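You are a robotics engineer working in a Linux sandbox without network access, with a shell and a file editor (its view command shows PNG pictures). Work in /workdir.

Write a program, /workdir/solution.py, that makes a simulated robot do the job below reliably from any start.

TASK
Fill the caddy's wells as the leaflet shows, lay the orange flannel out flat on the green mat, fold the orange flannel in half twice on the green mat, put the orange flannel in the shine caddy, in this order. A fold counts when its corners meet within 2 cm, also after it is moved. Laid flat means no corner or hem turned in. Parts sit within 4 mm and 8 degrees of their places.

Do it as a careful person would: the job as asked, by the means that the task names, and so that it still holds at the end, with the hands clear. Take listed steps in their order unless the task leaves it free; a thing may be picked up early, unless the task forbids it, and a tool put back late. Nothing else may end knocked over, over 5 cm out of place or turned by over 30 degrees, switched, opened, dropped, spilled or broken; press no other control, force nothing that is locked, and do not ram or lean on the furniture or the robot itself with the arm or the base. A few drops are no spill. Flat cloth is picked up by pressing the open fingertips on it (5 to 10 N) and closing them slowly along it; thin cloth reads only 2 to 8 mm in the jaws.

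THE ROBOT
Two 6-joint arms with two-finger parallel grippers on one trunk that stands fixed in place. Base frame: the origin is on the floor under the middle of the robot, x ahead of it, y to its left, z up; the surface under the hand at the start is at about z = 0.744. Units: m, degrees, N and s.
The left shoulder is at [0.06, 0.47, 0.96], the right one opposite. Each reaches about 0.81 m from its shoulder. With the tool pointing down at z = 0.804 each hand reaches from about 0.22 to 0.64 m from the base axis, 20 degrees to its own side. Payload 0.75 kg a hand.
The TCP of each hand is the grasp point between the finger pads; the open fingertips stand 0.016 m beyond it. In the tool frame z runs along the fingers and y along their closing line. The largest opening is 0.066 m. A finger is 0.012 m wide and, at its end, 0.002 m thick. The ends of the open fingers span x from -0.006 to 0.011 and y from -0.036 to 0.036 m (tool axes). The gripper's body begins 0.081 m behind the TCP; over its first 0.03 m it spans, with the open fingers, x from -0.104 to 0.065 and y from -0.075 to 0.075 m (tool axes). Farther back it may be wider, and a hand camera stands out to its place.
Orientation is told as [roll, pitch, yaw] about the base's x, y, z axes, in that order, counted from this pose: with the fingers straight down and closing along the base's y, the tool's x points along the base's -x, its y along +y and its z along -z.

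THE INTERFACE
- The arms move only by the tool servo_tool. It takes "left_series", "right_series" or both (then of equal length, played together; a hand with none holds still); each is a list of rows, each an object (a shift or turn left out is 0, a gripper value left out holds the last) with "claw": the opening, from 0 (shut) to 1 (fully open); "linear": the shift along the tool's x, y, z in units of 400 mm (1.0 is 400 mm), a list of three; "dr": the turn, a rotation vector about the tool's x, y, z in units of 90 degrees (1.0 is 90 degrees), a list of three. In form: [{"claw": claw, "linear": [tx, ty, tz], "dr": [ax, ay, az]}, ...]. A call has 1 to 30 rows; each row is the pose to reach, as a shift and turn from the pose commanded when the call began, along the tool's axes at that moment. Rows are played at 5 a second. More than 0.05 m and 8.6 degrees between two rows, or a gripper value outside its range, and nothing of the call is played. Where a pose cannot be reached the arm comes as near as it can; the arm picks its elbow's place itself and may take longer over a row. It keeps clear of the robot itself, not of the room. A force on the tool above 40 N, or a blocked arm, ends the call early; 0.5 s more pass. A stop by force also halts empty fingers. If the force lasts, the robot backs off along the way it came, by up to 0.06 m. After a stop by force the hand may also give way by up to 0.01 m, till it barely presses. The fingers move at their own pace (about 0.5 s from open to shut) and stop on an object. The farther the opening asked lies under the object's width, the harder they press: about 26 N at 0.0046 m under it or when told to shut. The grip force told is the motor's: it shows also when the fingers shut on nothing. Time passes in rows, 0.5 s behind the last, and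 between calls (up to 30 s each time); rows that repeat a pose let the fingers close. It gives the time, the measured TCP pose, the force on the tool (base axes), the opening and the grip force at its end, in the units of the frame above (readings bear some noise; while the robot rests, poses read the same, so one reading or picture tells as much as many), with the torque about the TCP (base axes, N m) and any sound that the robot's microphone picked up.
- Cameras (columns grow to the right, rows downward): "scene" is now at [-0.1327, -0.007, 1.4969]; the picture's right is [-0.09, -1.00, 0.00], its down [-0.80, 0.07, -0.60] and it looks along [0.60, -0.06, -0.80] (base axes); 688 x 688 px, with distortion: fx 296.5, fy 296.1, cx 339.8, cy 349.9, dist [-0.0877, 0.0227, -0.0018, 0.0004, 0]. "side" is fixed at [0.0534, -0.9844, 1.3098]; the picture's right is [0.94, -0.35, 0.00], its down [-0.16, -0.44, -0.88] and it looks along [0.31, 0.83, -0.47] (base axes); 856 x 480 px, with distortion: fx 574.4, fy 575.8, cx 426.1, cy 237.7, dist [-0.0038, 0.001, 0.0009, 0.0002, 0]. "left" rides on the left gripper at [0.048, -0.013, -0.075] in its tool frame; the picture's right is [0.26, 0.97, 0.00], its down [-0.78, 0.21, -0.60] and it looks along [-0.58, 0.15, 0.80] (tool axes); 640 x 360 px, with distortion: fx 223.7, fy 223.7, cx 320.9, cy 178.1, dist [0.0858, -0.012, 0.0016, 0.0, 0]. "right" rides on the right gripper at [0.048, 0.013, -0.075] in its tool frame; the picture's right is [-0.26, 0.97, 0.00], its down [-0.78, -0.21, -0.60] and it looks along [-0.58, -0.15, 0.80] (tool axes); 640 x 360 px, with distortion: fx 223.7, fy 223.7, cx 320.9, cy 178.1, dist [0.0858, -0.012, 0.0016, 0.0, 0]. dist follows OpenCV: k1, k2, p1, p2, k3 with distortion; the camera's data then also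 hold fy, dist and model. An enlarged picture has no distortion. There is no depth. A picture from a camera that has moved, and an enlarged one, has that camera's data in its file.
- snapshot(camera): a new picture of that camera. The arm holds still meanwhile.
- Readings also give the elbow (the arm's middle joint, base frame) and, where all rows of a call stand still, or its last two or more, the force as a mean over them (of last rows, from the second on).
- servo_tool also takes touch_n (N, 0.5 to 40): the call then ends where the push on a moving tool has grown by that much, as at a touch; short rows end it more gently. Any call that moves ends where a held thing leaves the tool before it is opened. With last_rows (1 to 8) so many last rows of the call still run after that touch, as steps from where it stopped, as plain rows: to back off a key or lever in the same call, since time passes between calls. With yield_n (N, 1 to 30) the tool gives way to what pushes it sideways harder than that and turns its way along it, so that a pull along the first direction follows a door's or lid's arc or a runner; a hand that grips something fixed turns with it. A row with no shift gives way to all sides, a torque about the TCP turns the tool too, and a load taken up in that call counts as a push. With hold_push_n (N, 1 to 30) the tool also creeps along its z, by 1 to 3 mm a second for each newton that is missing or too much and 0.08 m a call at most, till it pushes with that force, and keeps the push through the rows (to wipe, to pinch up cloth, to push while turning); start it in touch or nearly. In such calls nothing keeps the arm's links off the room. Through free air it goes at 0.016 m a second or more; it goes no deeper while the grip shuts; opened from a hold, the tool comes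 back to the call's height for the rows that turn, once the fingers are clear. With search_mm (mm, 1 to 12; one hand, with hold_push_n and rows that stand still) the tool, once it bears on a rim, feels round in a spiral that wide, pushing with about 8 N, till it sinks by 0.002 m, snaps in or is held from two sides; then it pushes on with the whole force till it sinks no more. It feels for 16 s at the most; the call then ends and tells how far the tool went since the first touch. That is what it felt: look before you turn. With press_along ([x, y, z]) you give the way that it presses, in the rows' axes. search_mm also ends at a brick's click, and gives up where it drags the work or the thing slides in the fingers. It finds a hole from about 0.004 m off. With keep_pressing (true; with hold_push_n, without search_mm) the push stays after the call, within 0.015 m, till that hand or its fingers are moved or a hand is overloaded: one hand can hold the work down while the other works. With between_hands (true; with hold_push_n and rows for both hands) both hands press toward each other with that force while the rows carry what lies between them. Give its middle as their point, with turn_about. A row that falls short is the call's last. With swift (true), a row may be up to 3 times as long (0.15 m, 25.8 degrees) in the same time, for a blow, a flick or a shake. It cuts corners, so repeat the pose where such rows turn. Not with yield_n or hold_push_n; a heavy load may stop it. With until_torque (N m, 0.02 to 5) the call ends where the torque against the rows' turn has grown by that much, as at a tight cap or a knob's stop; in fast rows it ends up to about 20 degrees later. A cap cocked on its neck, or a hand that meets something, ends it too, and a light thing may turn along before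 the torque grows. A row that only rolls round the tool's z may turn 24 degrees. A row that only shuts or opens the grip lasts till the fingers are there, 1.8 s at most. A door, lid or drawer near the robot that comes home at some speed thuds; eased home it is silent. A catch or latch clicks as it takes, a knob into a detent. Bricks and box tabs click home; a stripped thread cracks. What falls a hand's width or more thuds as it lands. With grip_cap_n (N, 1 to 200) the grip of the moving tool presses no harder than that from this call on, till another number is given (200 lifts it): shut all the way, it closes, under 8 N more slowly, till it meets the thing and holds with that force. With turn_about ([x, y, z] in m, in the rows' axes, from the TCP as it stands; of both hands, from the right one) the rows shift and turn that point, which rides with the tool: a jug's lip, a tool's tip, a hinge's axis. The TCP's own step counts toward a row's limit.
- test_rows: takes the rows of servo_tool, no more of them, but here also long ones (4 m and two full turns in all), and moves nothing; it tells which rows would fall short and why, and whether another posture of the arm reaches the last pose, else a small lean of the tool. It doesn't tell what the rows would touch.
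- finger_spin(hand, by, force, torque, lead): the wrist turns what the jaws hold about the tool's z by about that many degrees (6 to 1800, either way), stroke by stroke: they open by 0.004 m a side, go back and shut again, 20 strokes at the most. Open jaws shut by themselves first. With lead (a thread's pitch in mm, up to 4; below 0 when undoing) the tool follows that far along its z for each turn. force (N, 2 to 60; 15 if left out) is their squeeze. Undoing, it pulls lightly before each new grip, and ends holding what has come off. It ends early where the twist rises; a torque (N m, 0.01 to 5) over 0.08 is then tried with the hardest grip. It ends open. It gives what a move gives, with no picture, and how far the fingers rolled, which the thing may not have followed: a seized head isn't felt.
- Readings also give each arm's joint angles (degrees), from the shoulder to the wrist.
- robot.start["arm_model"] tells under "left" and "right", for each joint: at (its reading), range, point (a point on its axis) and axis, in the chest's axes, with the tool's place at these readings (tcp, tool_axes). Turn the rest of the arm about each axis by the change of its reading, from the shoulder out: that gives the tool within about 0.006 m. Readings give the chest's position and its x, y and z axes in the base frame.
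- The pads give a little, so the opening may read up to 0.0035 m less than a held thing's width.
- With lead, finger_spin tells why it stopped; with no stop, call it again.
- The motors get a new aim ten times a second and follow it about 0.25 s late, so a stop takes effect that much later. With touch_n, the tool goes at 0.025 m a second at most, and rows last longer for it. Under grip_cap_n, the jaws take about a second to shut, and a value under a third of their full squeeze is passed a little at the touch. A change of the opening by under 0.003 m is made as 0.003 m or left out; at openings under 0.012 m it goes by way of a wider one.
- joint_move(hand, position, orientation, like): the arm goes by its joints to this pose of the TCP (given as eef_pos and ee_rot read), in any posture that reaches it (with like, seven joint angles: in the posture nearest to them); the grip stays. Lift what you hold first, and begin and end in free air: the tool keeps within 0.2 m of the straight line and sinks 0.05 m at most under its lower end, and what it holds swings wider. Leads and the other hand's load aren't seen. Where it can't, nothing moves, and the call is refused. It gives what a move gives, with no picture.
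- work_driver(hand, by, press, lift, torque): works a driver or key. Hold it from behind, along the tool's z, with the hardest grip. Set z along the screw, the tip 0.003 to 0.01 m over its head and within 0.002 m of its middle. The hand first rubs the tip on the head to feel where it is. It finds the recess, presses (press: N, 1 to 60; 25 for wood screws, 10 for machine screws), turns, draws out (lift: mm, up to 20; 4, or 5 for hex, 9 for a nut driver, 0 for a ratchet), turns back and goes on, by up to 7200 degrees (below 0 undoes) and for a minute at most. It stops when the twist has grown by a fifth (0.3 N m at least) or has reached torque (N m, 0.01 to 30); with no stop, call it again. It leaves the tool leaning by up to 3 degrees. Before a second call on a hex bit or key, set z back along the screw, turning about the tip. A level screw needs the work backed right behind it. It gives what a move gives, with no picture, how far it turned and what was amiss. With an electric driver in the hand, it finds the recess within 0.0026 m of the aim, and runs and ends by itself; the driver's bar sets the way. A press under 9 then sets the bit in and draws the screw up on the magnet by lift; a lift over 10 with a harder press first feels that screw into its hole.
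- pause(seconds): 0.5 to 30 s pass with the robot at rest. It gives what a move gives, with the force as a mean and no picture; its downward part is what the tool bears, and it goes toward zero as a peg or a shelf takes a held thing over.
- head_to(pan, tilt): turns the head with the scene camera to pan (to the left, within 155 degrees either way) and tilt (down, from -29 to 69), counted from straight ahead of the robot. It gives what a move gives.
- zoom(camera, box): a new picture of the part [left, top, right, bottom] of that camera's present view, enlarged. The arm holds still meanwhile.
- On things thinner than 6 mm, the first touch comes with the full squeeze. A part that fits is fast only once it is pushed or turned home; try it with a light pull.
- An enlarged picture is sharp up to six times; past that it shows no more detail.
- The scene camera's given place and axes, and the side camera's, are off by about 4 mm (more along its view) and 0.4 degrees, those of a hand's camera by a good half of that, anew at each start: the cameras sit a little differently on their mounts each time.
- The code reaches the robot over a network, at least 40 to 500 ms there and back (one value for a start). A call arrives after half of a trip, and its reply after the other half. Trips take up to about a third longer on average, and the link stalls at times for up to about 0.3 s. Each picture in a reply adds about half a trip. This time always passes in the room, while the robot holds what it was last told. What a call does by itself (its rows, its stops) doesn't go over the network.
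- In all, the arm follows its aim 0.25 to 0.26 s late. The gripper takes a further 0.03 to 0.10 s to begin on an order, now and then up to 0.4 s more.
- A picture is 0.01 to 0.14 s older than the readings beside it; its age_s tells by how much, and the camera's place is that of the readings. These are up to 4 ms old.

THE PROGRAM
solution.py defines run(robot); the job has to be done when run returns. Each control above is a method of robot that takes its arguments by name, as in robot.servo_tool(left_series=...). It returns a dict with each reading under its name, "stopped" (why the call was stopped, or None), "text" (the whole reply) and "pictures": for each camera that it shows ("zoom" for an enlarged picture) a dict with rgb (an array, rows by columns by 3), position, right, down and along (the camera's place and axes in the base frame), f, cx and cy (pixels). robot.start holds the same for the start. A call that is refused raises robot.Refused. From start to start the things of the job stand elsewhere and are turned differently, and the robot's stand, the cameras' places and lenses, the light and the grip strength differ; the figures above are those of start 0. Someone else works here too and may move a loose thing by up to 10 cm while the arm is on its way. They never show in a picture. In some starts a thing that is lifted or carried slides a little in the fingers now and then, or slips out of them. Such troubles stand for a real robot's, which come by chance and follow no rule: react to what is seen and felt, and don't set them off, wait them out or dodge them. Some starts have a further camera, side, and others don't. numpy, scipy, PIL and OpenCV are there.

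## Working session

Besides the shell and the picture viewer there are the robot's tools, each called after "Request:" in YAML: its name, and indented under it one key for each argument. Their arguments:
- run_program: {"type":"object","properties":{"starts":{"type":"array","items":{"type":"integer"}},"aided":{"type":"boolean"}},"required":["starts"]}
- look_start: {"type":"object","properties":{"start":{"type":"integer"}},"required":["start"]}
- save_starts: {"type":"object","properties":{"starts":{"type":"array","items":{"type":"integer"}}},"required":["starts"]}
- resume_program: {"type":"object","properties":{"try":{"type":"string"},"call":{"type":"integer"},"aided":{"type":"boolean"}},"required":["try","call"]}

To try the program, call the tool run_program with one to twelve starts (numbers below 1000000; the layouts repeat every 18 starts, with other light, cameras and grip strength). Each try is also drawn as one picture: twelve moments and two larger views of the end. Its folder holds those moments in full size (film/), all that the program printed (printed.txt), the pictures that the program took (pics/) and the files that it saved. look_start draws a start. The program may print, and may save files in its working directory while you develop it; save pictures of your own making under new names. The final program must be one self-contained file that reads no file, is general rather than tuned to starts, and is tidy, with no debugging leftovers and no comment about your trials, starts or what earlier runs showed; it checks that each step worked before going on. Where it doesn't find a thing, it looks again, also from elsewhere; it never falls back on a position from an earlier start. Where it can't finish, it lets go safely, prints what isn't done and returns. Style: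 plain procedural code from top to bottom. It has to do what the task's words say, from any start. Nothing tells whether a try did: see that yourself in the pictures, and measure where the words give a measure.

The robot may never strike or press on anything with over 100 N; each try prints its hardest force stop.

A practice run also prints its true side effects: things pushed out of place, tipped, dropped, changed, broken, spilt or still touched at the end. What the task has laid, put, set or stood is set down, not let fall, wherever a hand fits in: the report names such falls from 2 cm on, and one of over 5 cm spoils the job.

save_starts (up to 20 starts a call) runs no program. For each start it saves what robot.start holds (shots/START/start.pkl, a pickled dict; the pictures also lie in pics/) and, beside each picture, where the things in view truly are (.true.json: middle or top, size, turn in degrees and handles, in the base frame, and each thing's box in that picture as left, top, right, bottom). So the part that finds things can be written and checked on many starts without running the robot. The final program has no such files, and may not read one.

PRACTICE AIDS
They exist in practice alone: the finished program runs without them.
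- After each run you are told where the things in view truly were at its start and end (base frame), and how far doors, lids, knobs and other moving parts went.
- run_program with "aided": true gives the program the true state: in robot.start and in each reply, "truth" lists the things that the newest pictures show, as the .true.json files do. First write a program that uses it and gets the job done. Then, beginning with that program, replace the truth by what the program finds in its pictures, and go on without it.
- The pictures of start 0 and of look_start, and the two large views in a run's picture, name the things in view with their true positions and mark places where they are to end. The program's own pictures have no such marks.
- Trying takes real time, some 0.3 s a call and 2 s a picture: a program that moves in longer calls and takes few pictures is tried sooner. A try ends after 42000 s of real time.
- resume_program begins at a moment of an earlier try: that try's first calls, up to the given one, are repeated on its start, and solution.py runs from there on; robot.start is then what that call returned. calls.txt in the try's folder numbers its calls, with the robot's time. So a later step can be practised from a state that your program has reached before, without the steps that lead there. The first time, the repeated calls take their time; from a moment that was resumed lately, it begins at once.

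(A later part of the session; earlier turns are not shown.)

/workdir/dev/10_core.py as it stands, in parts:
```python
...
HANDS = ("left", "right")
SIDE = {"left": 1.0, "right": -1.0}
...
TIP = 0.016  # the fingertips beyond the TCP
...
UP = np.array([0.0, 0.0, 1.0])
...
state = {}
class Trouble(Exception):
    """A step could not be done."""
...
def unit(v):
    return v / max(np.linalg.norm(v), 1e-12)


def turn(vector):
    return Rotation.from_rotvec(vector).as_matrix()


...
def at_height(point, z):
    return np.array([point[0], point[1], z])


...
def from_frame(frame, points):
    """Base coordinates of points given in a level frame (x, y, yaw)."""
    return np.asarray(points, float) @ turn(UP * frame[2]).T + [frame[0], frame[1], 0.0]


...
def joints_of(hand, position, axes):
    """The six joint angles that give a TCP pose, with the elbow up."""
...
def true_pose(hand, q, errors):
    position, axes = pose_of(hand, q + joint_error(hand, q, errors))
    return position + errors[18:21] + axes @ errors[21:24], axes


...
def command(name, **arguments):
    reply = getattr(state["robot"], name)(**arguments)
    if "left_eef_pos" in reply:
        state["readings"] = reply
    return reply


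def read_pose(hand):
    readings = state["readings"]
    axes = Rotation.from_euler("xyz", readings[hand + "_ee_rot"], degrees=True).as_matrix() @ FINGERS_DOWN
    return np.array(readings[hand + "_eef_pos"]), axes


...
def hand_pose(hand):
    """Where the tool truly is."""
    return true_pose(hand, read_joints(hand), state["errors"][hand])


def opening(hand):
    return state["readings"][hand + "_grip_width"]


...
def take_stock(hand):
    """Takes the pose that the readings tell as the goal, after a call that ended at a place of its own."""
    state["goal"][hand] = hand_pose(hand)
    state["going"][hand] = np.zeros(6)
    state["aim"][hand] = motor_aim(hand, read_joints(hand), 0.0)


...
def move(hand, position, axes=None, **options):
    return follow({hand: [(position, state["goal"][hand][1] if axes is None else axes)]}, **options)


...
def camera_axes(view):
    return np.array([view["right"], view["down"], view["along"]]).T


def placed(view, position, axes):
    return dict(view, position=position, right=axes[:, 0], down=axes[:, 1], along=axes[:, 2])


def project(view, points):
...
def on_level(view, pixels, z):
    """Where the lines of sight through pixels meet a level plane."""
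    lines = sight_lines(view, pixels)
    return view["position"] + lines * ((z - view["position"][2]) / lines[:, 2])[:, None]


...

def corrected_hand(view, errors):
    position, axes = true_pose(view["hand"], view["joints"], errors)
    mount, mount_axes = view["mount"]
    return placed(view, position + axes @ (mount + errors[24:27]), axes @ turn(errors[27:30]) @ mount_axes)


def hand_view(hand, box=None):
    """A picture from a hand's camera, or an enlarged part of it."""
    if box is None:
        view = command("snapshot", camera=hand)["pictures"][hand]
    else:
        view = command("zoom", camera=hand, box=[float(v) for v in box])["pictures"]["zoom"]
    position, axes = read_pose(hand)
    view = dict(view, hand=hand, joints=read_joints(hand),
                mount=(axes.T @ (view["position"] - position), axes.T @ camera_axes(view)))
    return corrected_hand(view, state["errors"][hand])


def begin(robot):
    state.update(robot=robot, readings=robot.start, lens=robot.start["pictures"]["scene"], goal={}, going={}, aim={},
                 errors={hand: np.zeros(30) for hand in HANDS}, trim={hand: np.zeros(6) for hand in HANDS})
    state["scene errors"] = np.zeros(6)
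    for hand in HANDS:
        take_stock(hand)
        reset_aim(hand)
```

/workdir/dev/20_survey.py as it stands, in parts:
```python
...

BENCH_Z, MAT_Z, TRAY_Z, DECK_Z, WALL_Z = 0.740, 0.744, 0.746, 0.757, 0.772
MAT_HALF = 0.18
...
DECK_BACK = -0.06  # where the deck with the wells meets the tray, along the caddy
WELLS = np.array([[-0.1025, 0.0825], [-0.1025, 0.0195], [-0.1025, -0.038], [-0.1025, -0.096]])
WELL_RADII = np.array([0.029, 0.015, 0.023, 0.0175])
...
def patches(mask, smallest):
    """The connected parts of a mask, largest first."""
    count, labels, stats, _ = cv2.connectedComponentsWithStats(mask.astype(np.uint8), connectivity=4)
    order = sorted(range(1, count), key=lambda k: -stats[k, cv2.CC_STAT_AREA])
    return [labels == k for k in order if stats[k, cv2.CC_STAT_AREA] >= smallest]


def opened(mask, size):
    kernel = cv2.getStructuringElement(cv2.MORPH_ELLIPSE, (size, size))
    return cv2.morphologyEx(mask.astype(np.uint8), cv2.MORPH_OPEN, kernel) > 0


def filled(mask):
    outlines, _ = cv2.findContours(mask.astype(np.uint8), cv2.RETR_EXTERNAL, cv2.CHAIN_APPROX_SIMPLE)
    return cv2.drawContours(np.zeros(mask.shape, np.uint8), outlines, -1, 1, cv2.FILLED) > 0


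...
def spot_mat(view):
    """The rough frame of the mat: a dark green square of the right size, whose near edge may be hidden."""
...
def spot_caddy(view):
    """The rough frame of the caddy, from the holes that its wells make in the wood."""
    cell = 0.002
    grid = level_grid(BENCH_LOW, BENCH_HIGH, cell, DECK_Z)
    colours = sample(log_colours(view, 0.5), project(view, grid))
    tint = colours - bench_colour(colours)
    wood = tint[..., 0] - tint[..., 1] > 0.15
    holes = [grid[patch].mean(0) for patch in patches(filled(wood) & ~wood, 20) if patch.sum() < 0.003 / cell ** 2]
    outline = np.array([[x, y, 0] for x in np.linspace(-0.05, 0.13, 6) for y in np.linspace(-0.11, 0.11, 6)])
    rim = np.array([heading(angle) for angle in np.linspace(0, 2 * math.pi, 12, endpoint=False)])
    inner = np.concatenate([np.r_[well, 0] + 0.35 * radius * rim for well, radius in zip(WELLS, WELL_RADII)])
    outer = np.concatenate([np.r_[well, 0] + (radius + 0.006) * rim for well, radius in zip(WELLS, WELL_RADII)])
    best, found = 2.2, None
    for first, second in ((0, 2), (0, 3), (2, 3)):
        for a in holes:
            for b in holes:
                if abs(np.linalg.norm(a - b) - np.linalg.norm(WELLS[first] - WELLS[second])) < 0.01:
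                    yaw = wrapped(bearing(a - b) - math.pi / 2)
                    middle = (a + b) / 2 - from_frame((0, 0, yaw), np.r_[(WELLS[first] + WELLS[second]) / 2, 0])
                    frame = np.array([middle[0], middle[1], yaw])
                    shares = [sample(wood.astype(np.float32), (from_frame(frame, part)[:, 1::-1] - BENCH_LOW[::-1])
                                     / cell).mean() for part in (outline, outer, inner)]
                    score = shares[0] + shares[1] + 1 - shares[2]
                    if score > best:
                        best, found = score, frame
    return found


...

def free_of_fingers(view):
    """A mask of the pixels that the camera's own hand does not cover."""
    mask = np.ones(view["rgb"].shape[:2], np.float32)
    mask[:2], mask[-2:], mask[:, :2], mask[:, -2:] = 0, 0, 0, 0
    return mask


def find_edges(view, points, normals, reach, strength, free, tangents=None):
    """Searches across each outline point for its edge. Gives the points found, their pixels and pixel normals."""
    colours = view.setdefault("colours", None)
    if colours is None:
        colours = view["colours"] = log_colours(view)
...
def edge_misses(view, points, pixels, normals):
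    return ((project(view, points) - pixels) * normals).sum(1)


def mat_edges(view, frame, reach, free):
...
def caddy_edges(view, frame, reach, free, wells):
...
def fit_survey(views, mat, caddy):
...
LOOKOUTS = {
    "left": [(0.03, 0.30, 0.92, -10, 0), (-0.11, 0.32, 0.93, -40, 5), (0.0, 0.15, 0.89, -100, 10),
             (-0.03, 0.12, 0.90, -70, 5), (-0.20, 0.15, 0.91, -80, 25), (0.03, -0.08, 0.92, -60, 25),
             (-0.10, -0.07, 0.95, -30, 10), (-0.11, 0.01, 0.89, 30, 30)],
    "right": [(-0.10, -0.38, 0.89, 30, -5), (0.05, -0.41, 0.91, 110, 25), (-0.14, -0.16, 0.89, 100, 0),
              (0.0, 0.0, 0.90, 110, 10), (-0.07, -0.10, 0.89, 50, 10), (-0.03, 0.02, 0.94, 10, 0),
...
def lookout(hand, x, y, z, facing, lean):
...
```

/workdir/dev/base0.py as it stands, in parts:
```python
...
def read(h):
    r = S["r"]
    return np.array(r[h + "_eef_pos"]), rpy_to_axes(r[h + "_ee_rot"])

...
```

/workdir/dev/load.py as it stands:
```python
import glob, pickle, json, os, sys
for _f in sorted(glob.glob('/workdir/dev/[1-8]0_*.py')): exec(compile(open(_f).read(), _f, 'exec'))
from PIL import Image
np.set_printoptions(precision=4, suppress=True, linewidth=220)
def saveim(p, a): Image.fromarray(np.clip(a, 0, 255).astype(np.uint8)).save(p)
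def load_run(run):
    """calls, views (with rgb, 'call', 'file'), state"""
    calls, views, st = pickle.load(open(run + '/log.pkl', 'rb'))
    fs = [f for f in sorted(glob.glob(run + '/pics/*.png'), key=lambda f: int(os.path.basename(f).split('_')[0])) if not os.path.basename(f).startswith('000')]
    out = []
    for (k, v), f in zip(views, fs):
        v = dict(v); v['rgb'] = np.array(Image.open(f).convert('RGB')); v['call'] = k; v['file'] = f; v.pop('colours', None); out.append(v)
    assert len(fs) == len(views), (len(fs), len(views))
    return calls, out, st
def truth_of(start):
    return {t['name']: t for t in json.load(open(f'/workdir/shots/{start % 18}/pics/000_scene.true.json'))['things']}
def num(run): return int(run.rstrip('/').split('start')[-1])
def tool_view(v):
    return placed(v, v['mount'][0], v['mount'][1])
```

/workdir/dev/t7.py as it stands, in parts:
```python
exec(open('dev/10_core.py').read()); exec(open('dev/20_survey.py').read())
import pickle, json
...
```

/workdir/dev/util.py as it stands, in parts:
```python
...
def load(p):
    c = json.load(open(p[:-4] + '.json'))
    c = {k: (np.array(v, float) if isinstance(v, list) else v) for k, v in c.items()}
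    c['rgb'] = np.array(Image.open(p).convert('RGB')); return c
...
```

View /workdir/pics/a.png

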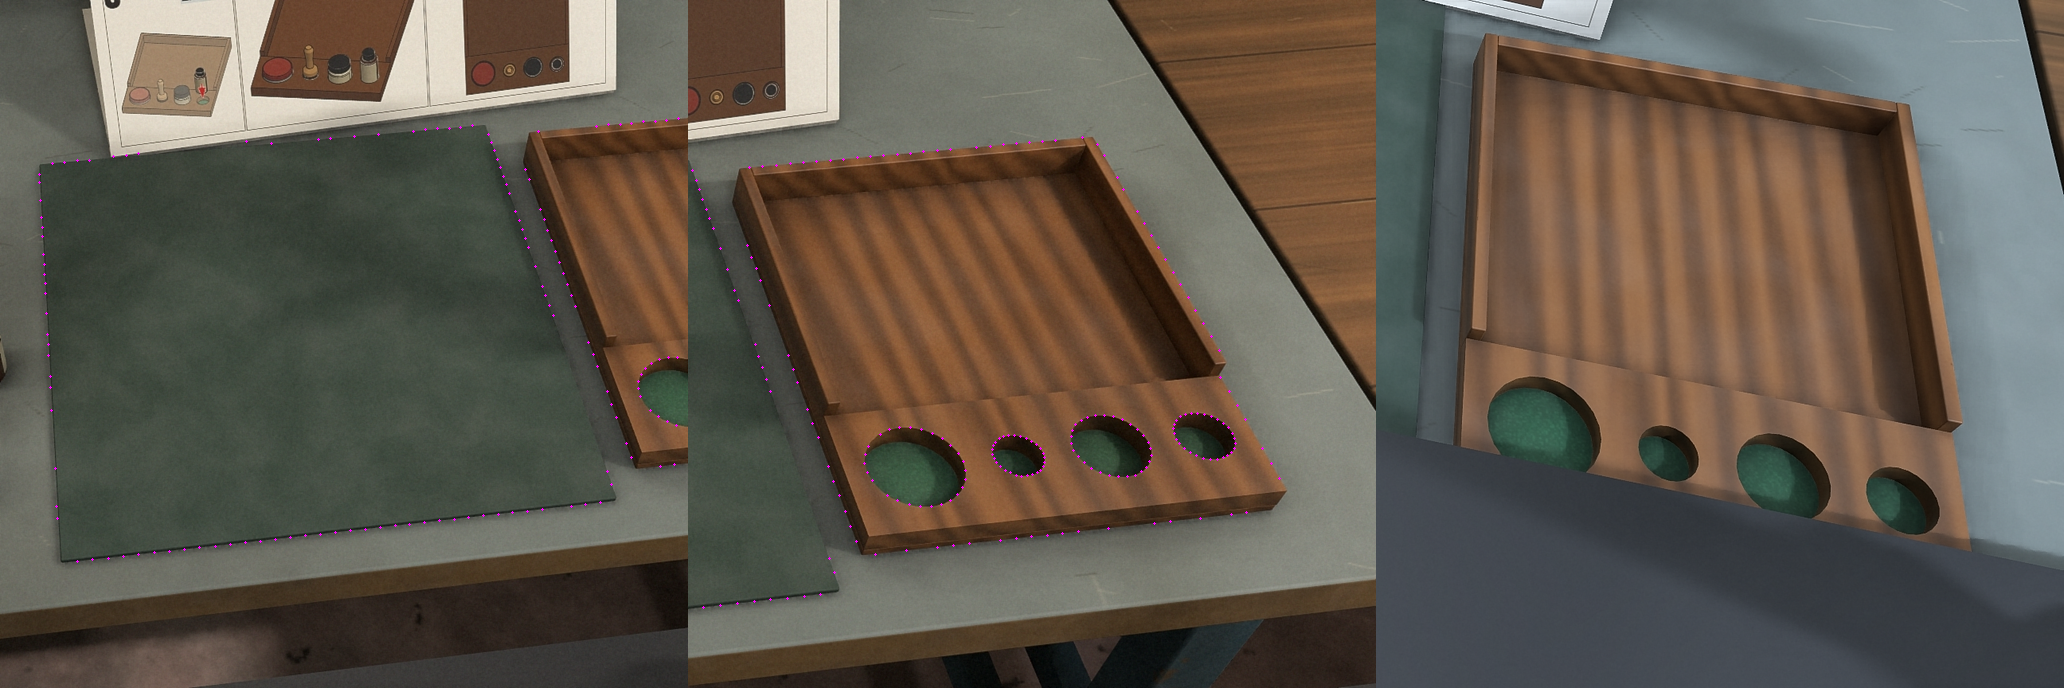

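```bash
cd /workdir; python3 - <<'EOF'
s=open('dev/20_survey.py').read()
s=s.replace('0.740, 0.744, 0.746, 0.757, 0.772','0.740, 0.744, 0.746, 0.759, 0.770')
s=s.replace('[[-0.1025, 0.0825], [-0.1025, 0.0195], [-0.1025, -0.038], [-0.1025, -0.096]]','[[-0.1025, 0.083], [-0.1025, 0.020], [-0.1025, -0.037], [-0.1025, -0.095]]')
s=s.replace('''    holes = [grid[patch].mean(0) for patch in patches(filled(wood) & ~wood, 20) if patch.sum() < 0.003 / cell ** 2]
''','''    felt = opened(tint[..., 1] - (tint[..., 0] + tint[..., 2]) / 2 > 0.12, 3)
    holes = [grid[patch].mean(0) for patch in patches(felt, 20) if patch.sum() < 0.003 / cell ** 2]
''').replace('((0, 2), (0, 3), (2, 3))','((0, 2), (0, 3), (1, 3))').replace('''from the holes that its wells make in the wood''','from the green floors of its wells in the wood')
s=s.replace('''    mask[:2], mask[-2:], mask[:, :2], mask[:, -2:] = 0, 0, 0, 0
    return mask
''','''    mask[:2], mask[-2:], mask[:, :2], mask[:, -2:] = 0, 0, 0, 0
    if "hand" in view:
        for sign in (1, -1):
            outline = FINGER_COVER[sign] + [0, view["opening"] / 2, 0]
            pixels = project(in_tool_frame(view), outline * [1, -sign * SIDE[view["hand"]], 1])
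            cv2.fillPoly(mask, [np.round(pixels).astype(np.int32)], 0)
    return mask
''')
s=s.replace('''def free_of_fingers(view):''','''# What each finger hides from the right hand's camera, from the finger's inner face (tool axes): the finger on the
# camera's side, and the other one. The left hand is the mirror image.
FINGER_COVER = {
    1: np.array([[0.0105, -0.002, 0.016], [-0.003, -0.002, 0.016], [-0.022, -0.002, -0.055], [-0.022, 0.10, -0.070],
                 [0.036, 0.075, -0.050], [0.028, 0.025, -0.030]]),
    -1: np.array([[0.0105, -0.002, 0.016], [-0.003, -0.002, 0.016], [-0.022, -0.002, -0.055], [-0.022, 0.09, -0.045],
                  [0.026, 0.075, -0.025], [0.025, 0.025, -0.020]])}


def free_of_fingers(view):''')
s+='''
# The outline of each open fingertip as the right hand's camera sees it, in the plane of the tips (tool x and y).
TIP_OUTLINES = ([(0.0047, 0.0406), (0.0079, 0.0334), (0.0079, 0.0320), (-0.0018, 0.0317), (-0.0135, 0.0365)],
                [(0.0050, -0.0420), (0.0079, -0.0346), (0.0079, -0.0333), (-0.0018, -0.0333), (-0.0135, -0.0318)])


def tip_edges(view, reach):
    """Edge marks on the open fingertips, which show how the camera sits on its mount."""
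    def dark_to_light(inner, outer):
        return np.clip((outer - inner).mean(-1) - 0.4, 0, 0.3)

    points, normals = [], []
    for outline in TIP_OUTLINES:
        corners = np.array([[x, -y * SIDE[view["hand"]], TIP] for x, y in outline])
        inside = corners[[0, 2, 3, 4]].mean(0) + [0, 0.003 * np.sign(corners[0, 1]), 0]
        for a, b in ((0, 1), (2, 3), (3, 4)):
            normal = unit(np.cross(corners[b] - corners[a], UP))
            for share in np.linspace(0.25, 0.75, 4):
                points.append(corners[a] + share * (corners[b] - corners[a]))
                normals.append(normal * np.sign(normal @ (points[-1] - inside)))
    points = np.array(points)
    good, pixels, across = find_edges(in_tool_frame(view), points, np.array(normals), reach, dark_to_light,
                                      np.ones(view["rgb"].shape[:2], np.float32))
    return points[good], pixels, across


# Expected sizes of: joint offsets, give under load, backlash, shift of the arm's foot, of the tool, of the camera,
# and turn of the camera.
ERROR_SPREAD = np.r_[[0.03] * 6, 1e-4, 0.01, 0.01, 0.03, 0.03, 0.03, [1e-4] * 3, [0.004] * 3, [0.004] * 3, [0.001] * 3,
                     [0.0025] * 3, [0.003] * 3]


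def fit_arm(views):
    """The errors of an arm's readings, from its camera's views of the mat, the caddy and its own fingertips."""
    guess = np.zeros(30)
    for reach in (34, 22, 12, 7, 4, 3):
        marks = []
        for view in views:
            seen = corrected_hand(view, guess * ERROR_SPREAD)
            free = free_of_fingers(seen)
            mat, caddy = mat_edges(seen, state["mat"], reach, free), caddy_edges(seen, state["caddy"], reach, free,
                                                                                 range(4) if reach < 8 else ())
            marks.append((view, (np.r_[from_frame(state["mat"], mat[0]), from_frame(state["caddy"], caddy[0])],
                                 np.r_[mat[1], caddy[1]], np.r_[mat[2], caddy[2]]), tip_edges(seen, min(reach, 9))))

        def misses(x):
            rows = [2 * x]
            for view, bench, tips in marks:
                seen = corrected_hand(view, x * ERROR_SPREAD)
                rows += [edge_misses(seen, *bench), edge_misses(in_tool_frame(seen), *tips)]
            return np.concatenate(rows)

        fit = least_squares(misses, guess, loss="soft_l1" if reach > 20 else "cauchy", f_scale=max(1.5, reach / 5),
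                            ftol=1e-4, max_nfev=25)
        guess = fit.x
    return guess * ERROR_SPREAD, fit.fun[30:]


def calibrate(hand):
    """Shows the mat and the caddy to a hand's camera from several poses and learns where the hand truly is."""
    views = []
    for attempt in range(3):
        for number, (x, y, z, facing, lean) in enumerate(LOOKOUTS[hand]):
            position, axes = lookout(hand, x, y, z + 0.02 * attempt, facing + 7 * attempt, lean)
            if number == 0:
                move(hand, at_height(position, 1.0), axes, step=0.045, swing=True)
            move(hand, position, axes, step=0.04, swing=True)
            views.append(hand_view(hand))
        errors, misses = fit_arm(views)
        if np.sum(np.abs(misses) < 1.5) > max(0.7 * len(misses), 45 * len(views)):
            state["errors"][hand] = errors
            state["goal"][hand] = hand_pose(hand)
            return
    raise Trouble(f"the {hand} hand's camera did not see the mat well enough")

'''
open('dev/20_survey.py','w').write(s)
s=open('dev/10_core.py').read()
old=s[s.index('def corrected_hand'):s.index('def begin')]
new='''def corrected_hand(view, errors):
    position, axes = true_pose(view["hand"], view["joints"], errors)
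    mount, mount_axes = state["mount"][view["hand"]]
    mount, mount_axes = mount + errors[24:27], turn(errors[27:30]) @ mount_axes
    return dict(placed(view, position + axes @ mount, axes @ mount_axes), mount=(mount, mount_axes),
                tool=(position, axes))


def in_tool_frame(view):
    return placed(view, *view["mount"])


def hand_view(hand, box=None):
    """A picture from a hand's camera, or an enlarged part of it."""
    if box is None:
        view = command("snapshot", camera=hand)["pictures"][hand]
    else:
        view = command("zoom", camera=hand, box=[float(v) for v in box])["pictures"]["zoom"]
    mount, mount_axes = state["mount"][hand]
    axes = Rotation.from_matrix(camera_axes(view) @ mount_axes.T).as_matrix()
    view = dict(view, hand=hand, opening=opening(hand), joints=joints_of(hand, view["position"] - axes @ mount, axes))
    return corrected_hand(view, state["errors"][hand])


'''
s=s.replace(old,new).replace('goal={}, going={}, aim={},\n                 errors','goal={}, going={}, aim={},\n                 mount={}, errors')
s=s.replace('''    for hand in HANDS:
        take_stock(hand)
''','''    for hand in HANDS:
        view, (position, axes) = robot.start["pictures"][hand], read_pose(hand)
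        state["mount"][hand] = (axes.T @ (view["position"] - position),
                                Rotation.from_matrix(axes.T @ camera_axes(view)).as_matrix())
        take_stock(hand)
''')
open('dev/10_core.py','w').write(s)
EOF
cat > dev/t10.py <<'EOF'
exec(open('dev/load.py').read())
import time
def fixviews(run):
    calls,views,st=load_run(run)
    s0=pickle.load(open('shots/0/start.pkl','rb')); state['readings']=s0; state['mount']={}
    for h in HANDS:
        v=s0['pictures'][h]; p,R=read_pose(h); state['mount'][h]=(R.T@(v['position']-p),Rotation.from_matrix(R.T@camera_axes(v)).as_matrix())
    for v in views:
        if v.get('hand'):
            h=v['hand']; j=json.load(open(v['file'][:-4]+'.json')); m,M=state['mount'][h]
            A=Rotation.from_matrix(camera_axes(j)@M.T).as_matrix(); v['joints']=joints_of(h,np.array(j['position'])-A@m,A)
            v['opening']=calls[v['call']-2][2][h+'_grip_width']
    return calls,views,st
if __name__=='__main__':
  calls,views,st=fixviews('runs/005_start4')
  z=[corrected_hand(v,np.zeros(30)) for v in views if v.get('hand')=='right' and 'dist' not in v][0]
  print(on_level(in_tool_frame(z),[(519,134),(600,143),(510,137),(513,194),(545,257),(40,275),(121,232),(113,234),(145,276),(134,335)],.016)[:,:2])
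  ims=[]
  for v in [v for v in views if v.get('hand') and 'dist' in v][-16:][[0,2,3].__len__()*0:]:
    pass
  hv=[corrected_hand(v,np.zeros(30)) for v in views if v.get('hand') and 'dist' in v]
  for v in (hv[8],hv[20],hv[21],hv[22]):
    ims.append(v['rgb']*(.5+.5*free_of_fingers(v)[...,None])+40*(1-free_of_fingers(v)[...,None])*[1,0,0])
  saveim('pics/a.png',np.vstack([np.hstack(ims[:2]),np.hstack(ims[2:])]))
EOF
python3 dev/t10.py
```

```text
[[ 0.0074  0.0333]
 [ 0.0028  0.0454]
 [ 0.0073  0.0319]
 [-0.0025  0.0317]
 [-0.0161  0.0363]
 [ 0.003  -0.0513]
 [ 0.0073 -0.0334]
 [ 0.0073 -0.0349]
 [-0.002  -0.0332]
 [-0.0139 -0.041 ]]
```

View /workdir/pics/a.png

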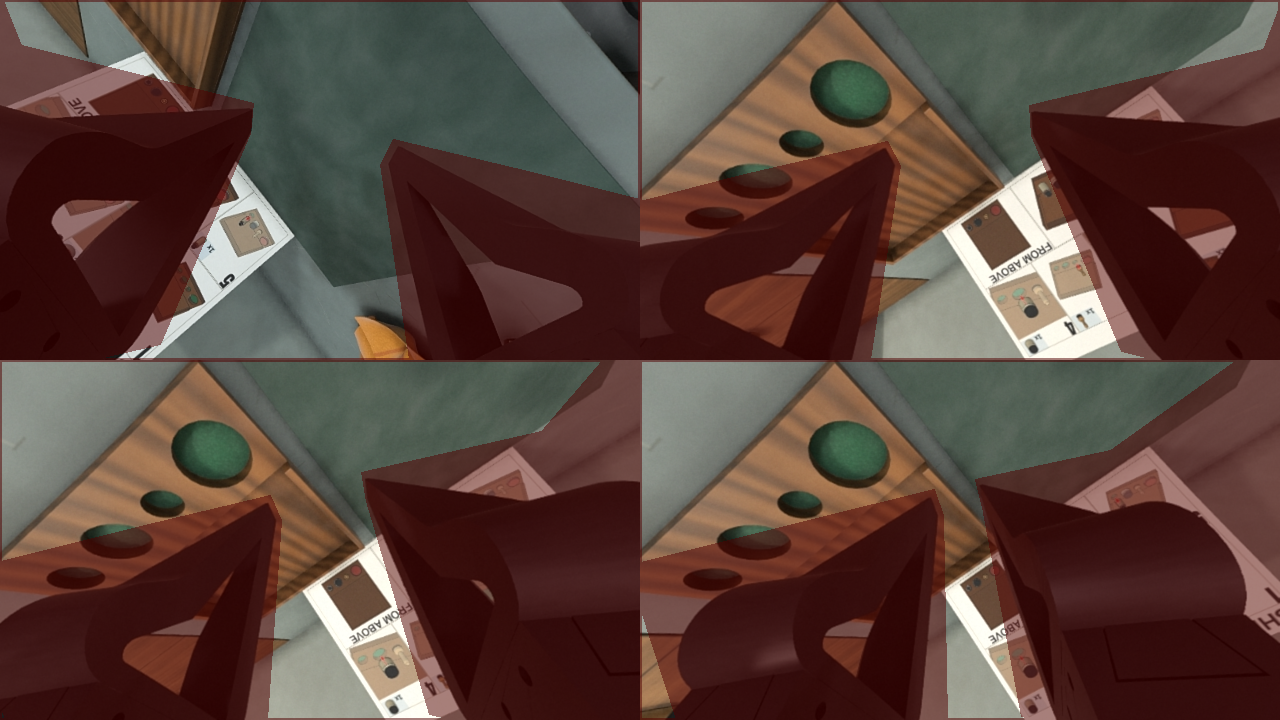

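```bash
cd /workdir; cat > dev/t11.py <<'EOF'
exec(open('dev/t10.py').read().split("if __name__")[0])
calls,views,st=fixviews('runs/005_start4')
v=in_tool_frame([corrected_hand(v,np.zeros(30)) for v in views if v.get('hand')=='right' and 'dist' in v][-1])
def tri(sgn,obs):
    f=lambda P:np.concatenate([project(v,P*[1,sgn,1]+[0,sgn*w/2,0])-u for w,u in obs])
    s=least_squares(f,[0.01,0.01,-.02],x_scale=.01); return s.x,np.abs(s.fun).max().round(1)
print(tri(1,[(.066,(600,126)),(.0224,(465,155)),(0,(400,165))]))
print(tri(1,[(.0442,(630,121)),(.0224,(520,141)),(0,(425,160))]))
print(tri(1,[(.0224,(605,230)),(0,(478,240))]))
print(tri(1,[(.066,(525,360)),(.0442,(480,360)),(.0224,(415,360))]))
print(tri(-1,[(.066,(110,213)),(.0442,(150,208)),(.0224,(190,203)),(0,(222,198))]))
print(tri(-1,[(.0442,(30,235)),(.0224,(90,228)),(0,(148,214))]))
print(tri(-1,[(.0224,(38,300)),(0,(112,280))]))
print(tri(-1,[(.066,(215,360)),(.0442,(245,360)),(.0224,(280,360))]))
EOF
python3 dev/t11.py
```

```text
(array([ 0.0172,  0.0226, -0.0347]), np.float64(3.7))
(array([ 0.0268,  0.0226, -0.0473]), np.float64(1.6))
(array([ 0.0219,  0.0243, -0.0579]), np.float64(2.3))
(array([-0.0231,  0.0065, -0.0561]), np.float64(8.5))
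(array([ 0.0154,  0.0229, -0.028 ]), np.float64(4.5))
(array([ 0.0273,  0.023 , -0.0464]), np.float64(3.1))
(array([ 0.0251,  0.0222, -0.0573]), np.float64(2.6))
(array([-0.0351,  0.0116, -0.0489]), np.float64(4.4))
```

```bash
cd /workdir; python3 - <<'EOF'
s=open('dev/20_survey.py').read()
a=s.index("# What each finger hides"); b=s.index("def free_of_fingers")
s=s[:a]+'''# Points that enclose a finger, in tool axes, with y counted outward from its gripping face.
FINGER = np.array([[0.0095, -0.0015, 0.017], [-0.003, -0.0015, 0.017], [0.0095, 0.004, 0.017], [0.019, 0.026, -0.030],
                   [0.027, 0.025, -0.046], [0.025, 0.026, -0.058], [0.024, -0.001, -0.050], [-0.024, -0.001, -0.056],
                   [-0.024, 0.045, -0.060], [0.010, 0.045, -0.060]])


'''+s[b:]
a=s.index('        for sign in (1, -1):\n            outline'); b=s.index('    return mask\n',a)
s=s[:a]+'''        for sign in (1, -1):
            pixels = project(in_tool_frame(view), (FINGER + [0, view["opening"] / 2, 0]) * [1, sign, 1])
            cv2.fillConvexPoly(mask, cv2.convexHull(np.round(pixels).astype(np.int32)), 0)
'''+s[b:]
a=s.index('TIP_OUTLINES = '); b=s.index('def tip_edges')
s=s[:a]+'''TIP_OUTLINES = ([(0.0028, 0.0454), (0.0074, 0.0333), (0.0073, 0.0319), (-0.0025, 0.0317), (-0.0161, 0.0363)],
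                [(0.0030, -0.0513), (0.0073, -0.0349), (0.0073, -0.0334), (-0.0020, -0.0332), (-0.0139, -0.0410)])


'''+s[b:]
open('dev/20_survey.py','w').write(s)
EOF
cat > dev/t12.py <<'EOF'
exec(open('dev/t10.py').read().split("if __name__")[0])
ims=[];ALL={}
for run in sorted(glob.glob('runs/005*')):
    calls,views,st=fixviews(run)
    a,b=spot_mat(views[0]),spot_caddy(views[0]); res=fit_survey(views[1:3],a,b)
    print(run[-7:],state['mat']-st['mat'],state['caddy']-st['caddy'],state['scene errors'],len(res),np.median(abs(res)).round(2),(abs(res)>1.5).sum())
    for h in HANDS:
        hv=[v for v in views if v.get('hand')==h and 'dist' in v]; t=time.time()
        e,m=fit_arm(hv[:8]); 
        print('   ',h,len(m),np.median(abs(m)).round(2),(abs(m)>1.5).sum(),'q',np.degrees(e[:6]).round(1),'k',e[7:12].round(3),'b',np.degrees(e[15:18]).round(2),'foot',(e[18:21]*1e3).round(1),'tool',(e[21:24]*1e3).round(1),'cam',(e[24:27]*1e3).round(1),np.degrees(e[27:]).round(2),round(time.time()-t,1))
        if run.endswith('t4'):
          for v in (hv[3],hv[10]):
            v=corrected_hand(v,e); f=free_of_fingers(v); im=np.clip(v['rgb']*(.7+.3*f[...,None])+30*(1-f[...,None])*[1,0,0],0,255).astype(np.uint8)
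            for P,U,N in (mat_edges(v,state['mat'],4,f),caddy_edges(v,state['caddy'],4,f,range(4)),tip_edges(v,4)):
                for u in U: cv2.circle(im,tuple(int(round(a)) for a in u),1,(255,0,255),-1)
            ims.append(im)
saveim('pics/a.png',np.vstack([np.hstack(ims[:2]),np.hstack(ims[2:])]))
EOF
python3 dev/t12.py
```

```text
start10 [ 0.0042  0.0034 -0.0011] [ 0.0037  0.0027 -0.0007] [ 0.     -0.      0.007  -0.0003 -0.0046  0.    ] 345 0.18 1
    left 998 0.29 51 q [ 0.3 -0.3 -0.3 -0.9 -0.3  0.3] k [ 0.001  0.001  0.105 -0.006 -0.001] b [-0.19 -0.   -0.06] foot [ 0.2  5.  -1.4] tool [ 0.7  0.2 -0.2] cam [-2.3  2.  -0.9] [ 0.01 -0.    0.01] 1.7
    right 749 0.28 60 q [-0.5 -0.  -0.5  1.1  1.4  0.5] k [-0.001  0.002  0.001  0.015 -0.   ] b [ 0.06  0.06 -0.03] foot [ 4.4  3.4 -1.1] tool [ 0.8  0.1 -0.1] cam [-1.5 -1.4 -1.4] [-0.3   0.08  0.32] 1.9
start14 [-0.0022  0.0015  0.0031] [-0.0057  0.0015  0.0025] [ 0.      0.     -0.007  -0.0006  0.0044 -0.    ] 235 0.17 7
    left 884 0.3 32 q [-0.2 -0.3  0.6 -0.5  1.7 -1.4] k [ 0.005 -0.     0.007  0.036 -0.002] b [ 0.11  0.01 -0.2 ] foot [7.4 4.3 2.1] tool [ 0.9 -0.4 -0.4] cam [-0.5  0.1  2.8] [-0.23 -0.06 -0.15] 2.2
    right 664 0.26 42 q [ 0.2 -0.7  0.  -0.9 -0.   2.6] k [ 0.004  0.001  0.004 -0.008 -0.003] b [ 0.1  -0.01 -0.13] foot [-6.7  5.2 -2.7] tool [ 1.1 -0.6 -0.1] cam [-1.7 -0.6  4.9] [-0.01  0.07  0.19] 2.0
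start18 [-0.0021  0.0034  0.0021] [-0.0004  0.0028  0.0014] [0.     0.     0.003  0.0014 0.0027 0.    ] 338 0.18 0
    left 827 0.24 9 q [ 1.  -1.7  0.5 -2.7  0.6 -1.5] k [ 0.009  0.003  0.006 -0.024 -0.   ] b [-0.08  0.01 -0.03] foot [-3.5  2.8 -4.3] tool [ 1.3  0.1 -0.1] cam [-2.1 -2.5  1.6] [-0.05 -0.2   0.08] 2.0
    right 762 0.24 28 q [ 0.6 -0.4 -0.3 -0.8 -1.1  0.6] k [ 0.001 -0.002  0.01   0.01  -0.001] b [ 0.13 -0.04 -0.06] foot [-7.4  1.8 -0.9] tool [0.2 0.8 1. ] cam [-1.4 -1.7  3.3] [-0.06 -0.08  0.45] 2.1
start23 [-0.0028 -0.0042 -0.0041] [-0.0043 -0.0046 -0.0042] [-0.     -0.     -0.0034  0.0034 -0.0021  0.    ] 304 0.2 3
    left 814 0.21 12 q [-0.8 -0.6  0.3  2.   1.8 -2. ] k [ 0.004  0.     0.012  0.035 -0.   ] b [-0.02  0.01 -0.06] foot [ 5.4 -3.9 -0.3] tool [ 0.7 -0.2 -0.1] cam [-0.7  1.2  1.2] [-0.06  0.19 -0.06] 2.1
    right 780 0.23 23 q [ 1.  -0.4  0.9 -4.  -1.6 -5.9] k [ 0.004 -0.001 -0.011  0.019 -0.   ] b [-0.03 -0.01 -0.06] foot [-4.9  0.2  1.2] tool [ 1.9  1.4 -0.1] cam [-3.8 -2.2  1.2] [ 0.1  -0.11  0.43] 2.1
start34 [-0.0043 -0.0008  0.0014] [-0.0042 -0.0011 -0.0004] [ 0.     -0.      0.0036  0.0031  0.0003 -0.    ] 298 0.22 0
    left 973 0.29 7 q [ 0.4 -0.4  0.3 -1.1  1.3  1.5] k [ 0.004 -0.     0.014  0.04  -0.001] b [ 0.02  0.01 -0.1 ] foot [0.6 0.  0.9] tool [ 0.5 -0.2 -0.2] cam [-4.5 -0.4  0.5] [-0.32 -0.02 -0.26] 2.1
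    right 906 0.19 22 q [-0.3 -0.3  0.2  1.  -0.4 -0.4] k [-0.001  0.002  0.013 -0.005 -0.001] b [ 0.   -0.02  0.02] foot [-4.3 -1.9 -0.7] tool [ 1.2  0.9 -0.3] cam [ 0.   0.6 -0.7] [-0.12  0.11  0.03] 2.3
_start4 [0.0007 0.0038 0.0013] [ 0.0003  0.0032 -0.0003] [-0.      0.      0.0066  0.0017 -0.0002  0.    ] 364 0.21 0
    left 1037 0.2 9 q [-1.2 -0.2  0.   3.2 -2.8  1.5] k [ 0.001  0.001  0.029 -0.017  0.002] b [-0.04 -0.01  0.11] foot [-10.4   4.3  -0.1] tool [ 0.8 -0.3 -0.4] cam [-1.  -0.9  0.2] [ 0.06 -0.07 -0.04] 2.1
    right 814 0.15 21 q [ 0.3 -0.2  0.2 -0.7 -0.6  0.7] k [-0.     0.001  0.005  0.004 -0.001] b [ 0.02  0.02 -0.04] foot [-1.   4.4 -0.2] tool [ 0.7  0.4 -0.3] cam [ 0.2 -0.1 -0.3] [-0.12 -0.18 -0.04] 1.6
```

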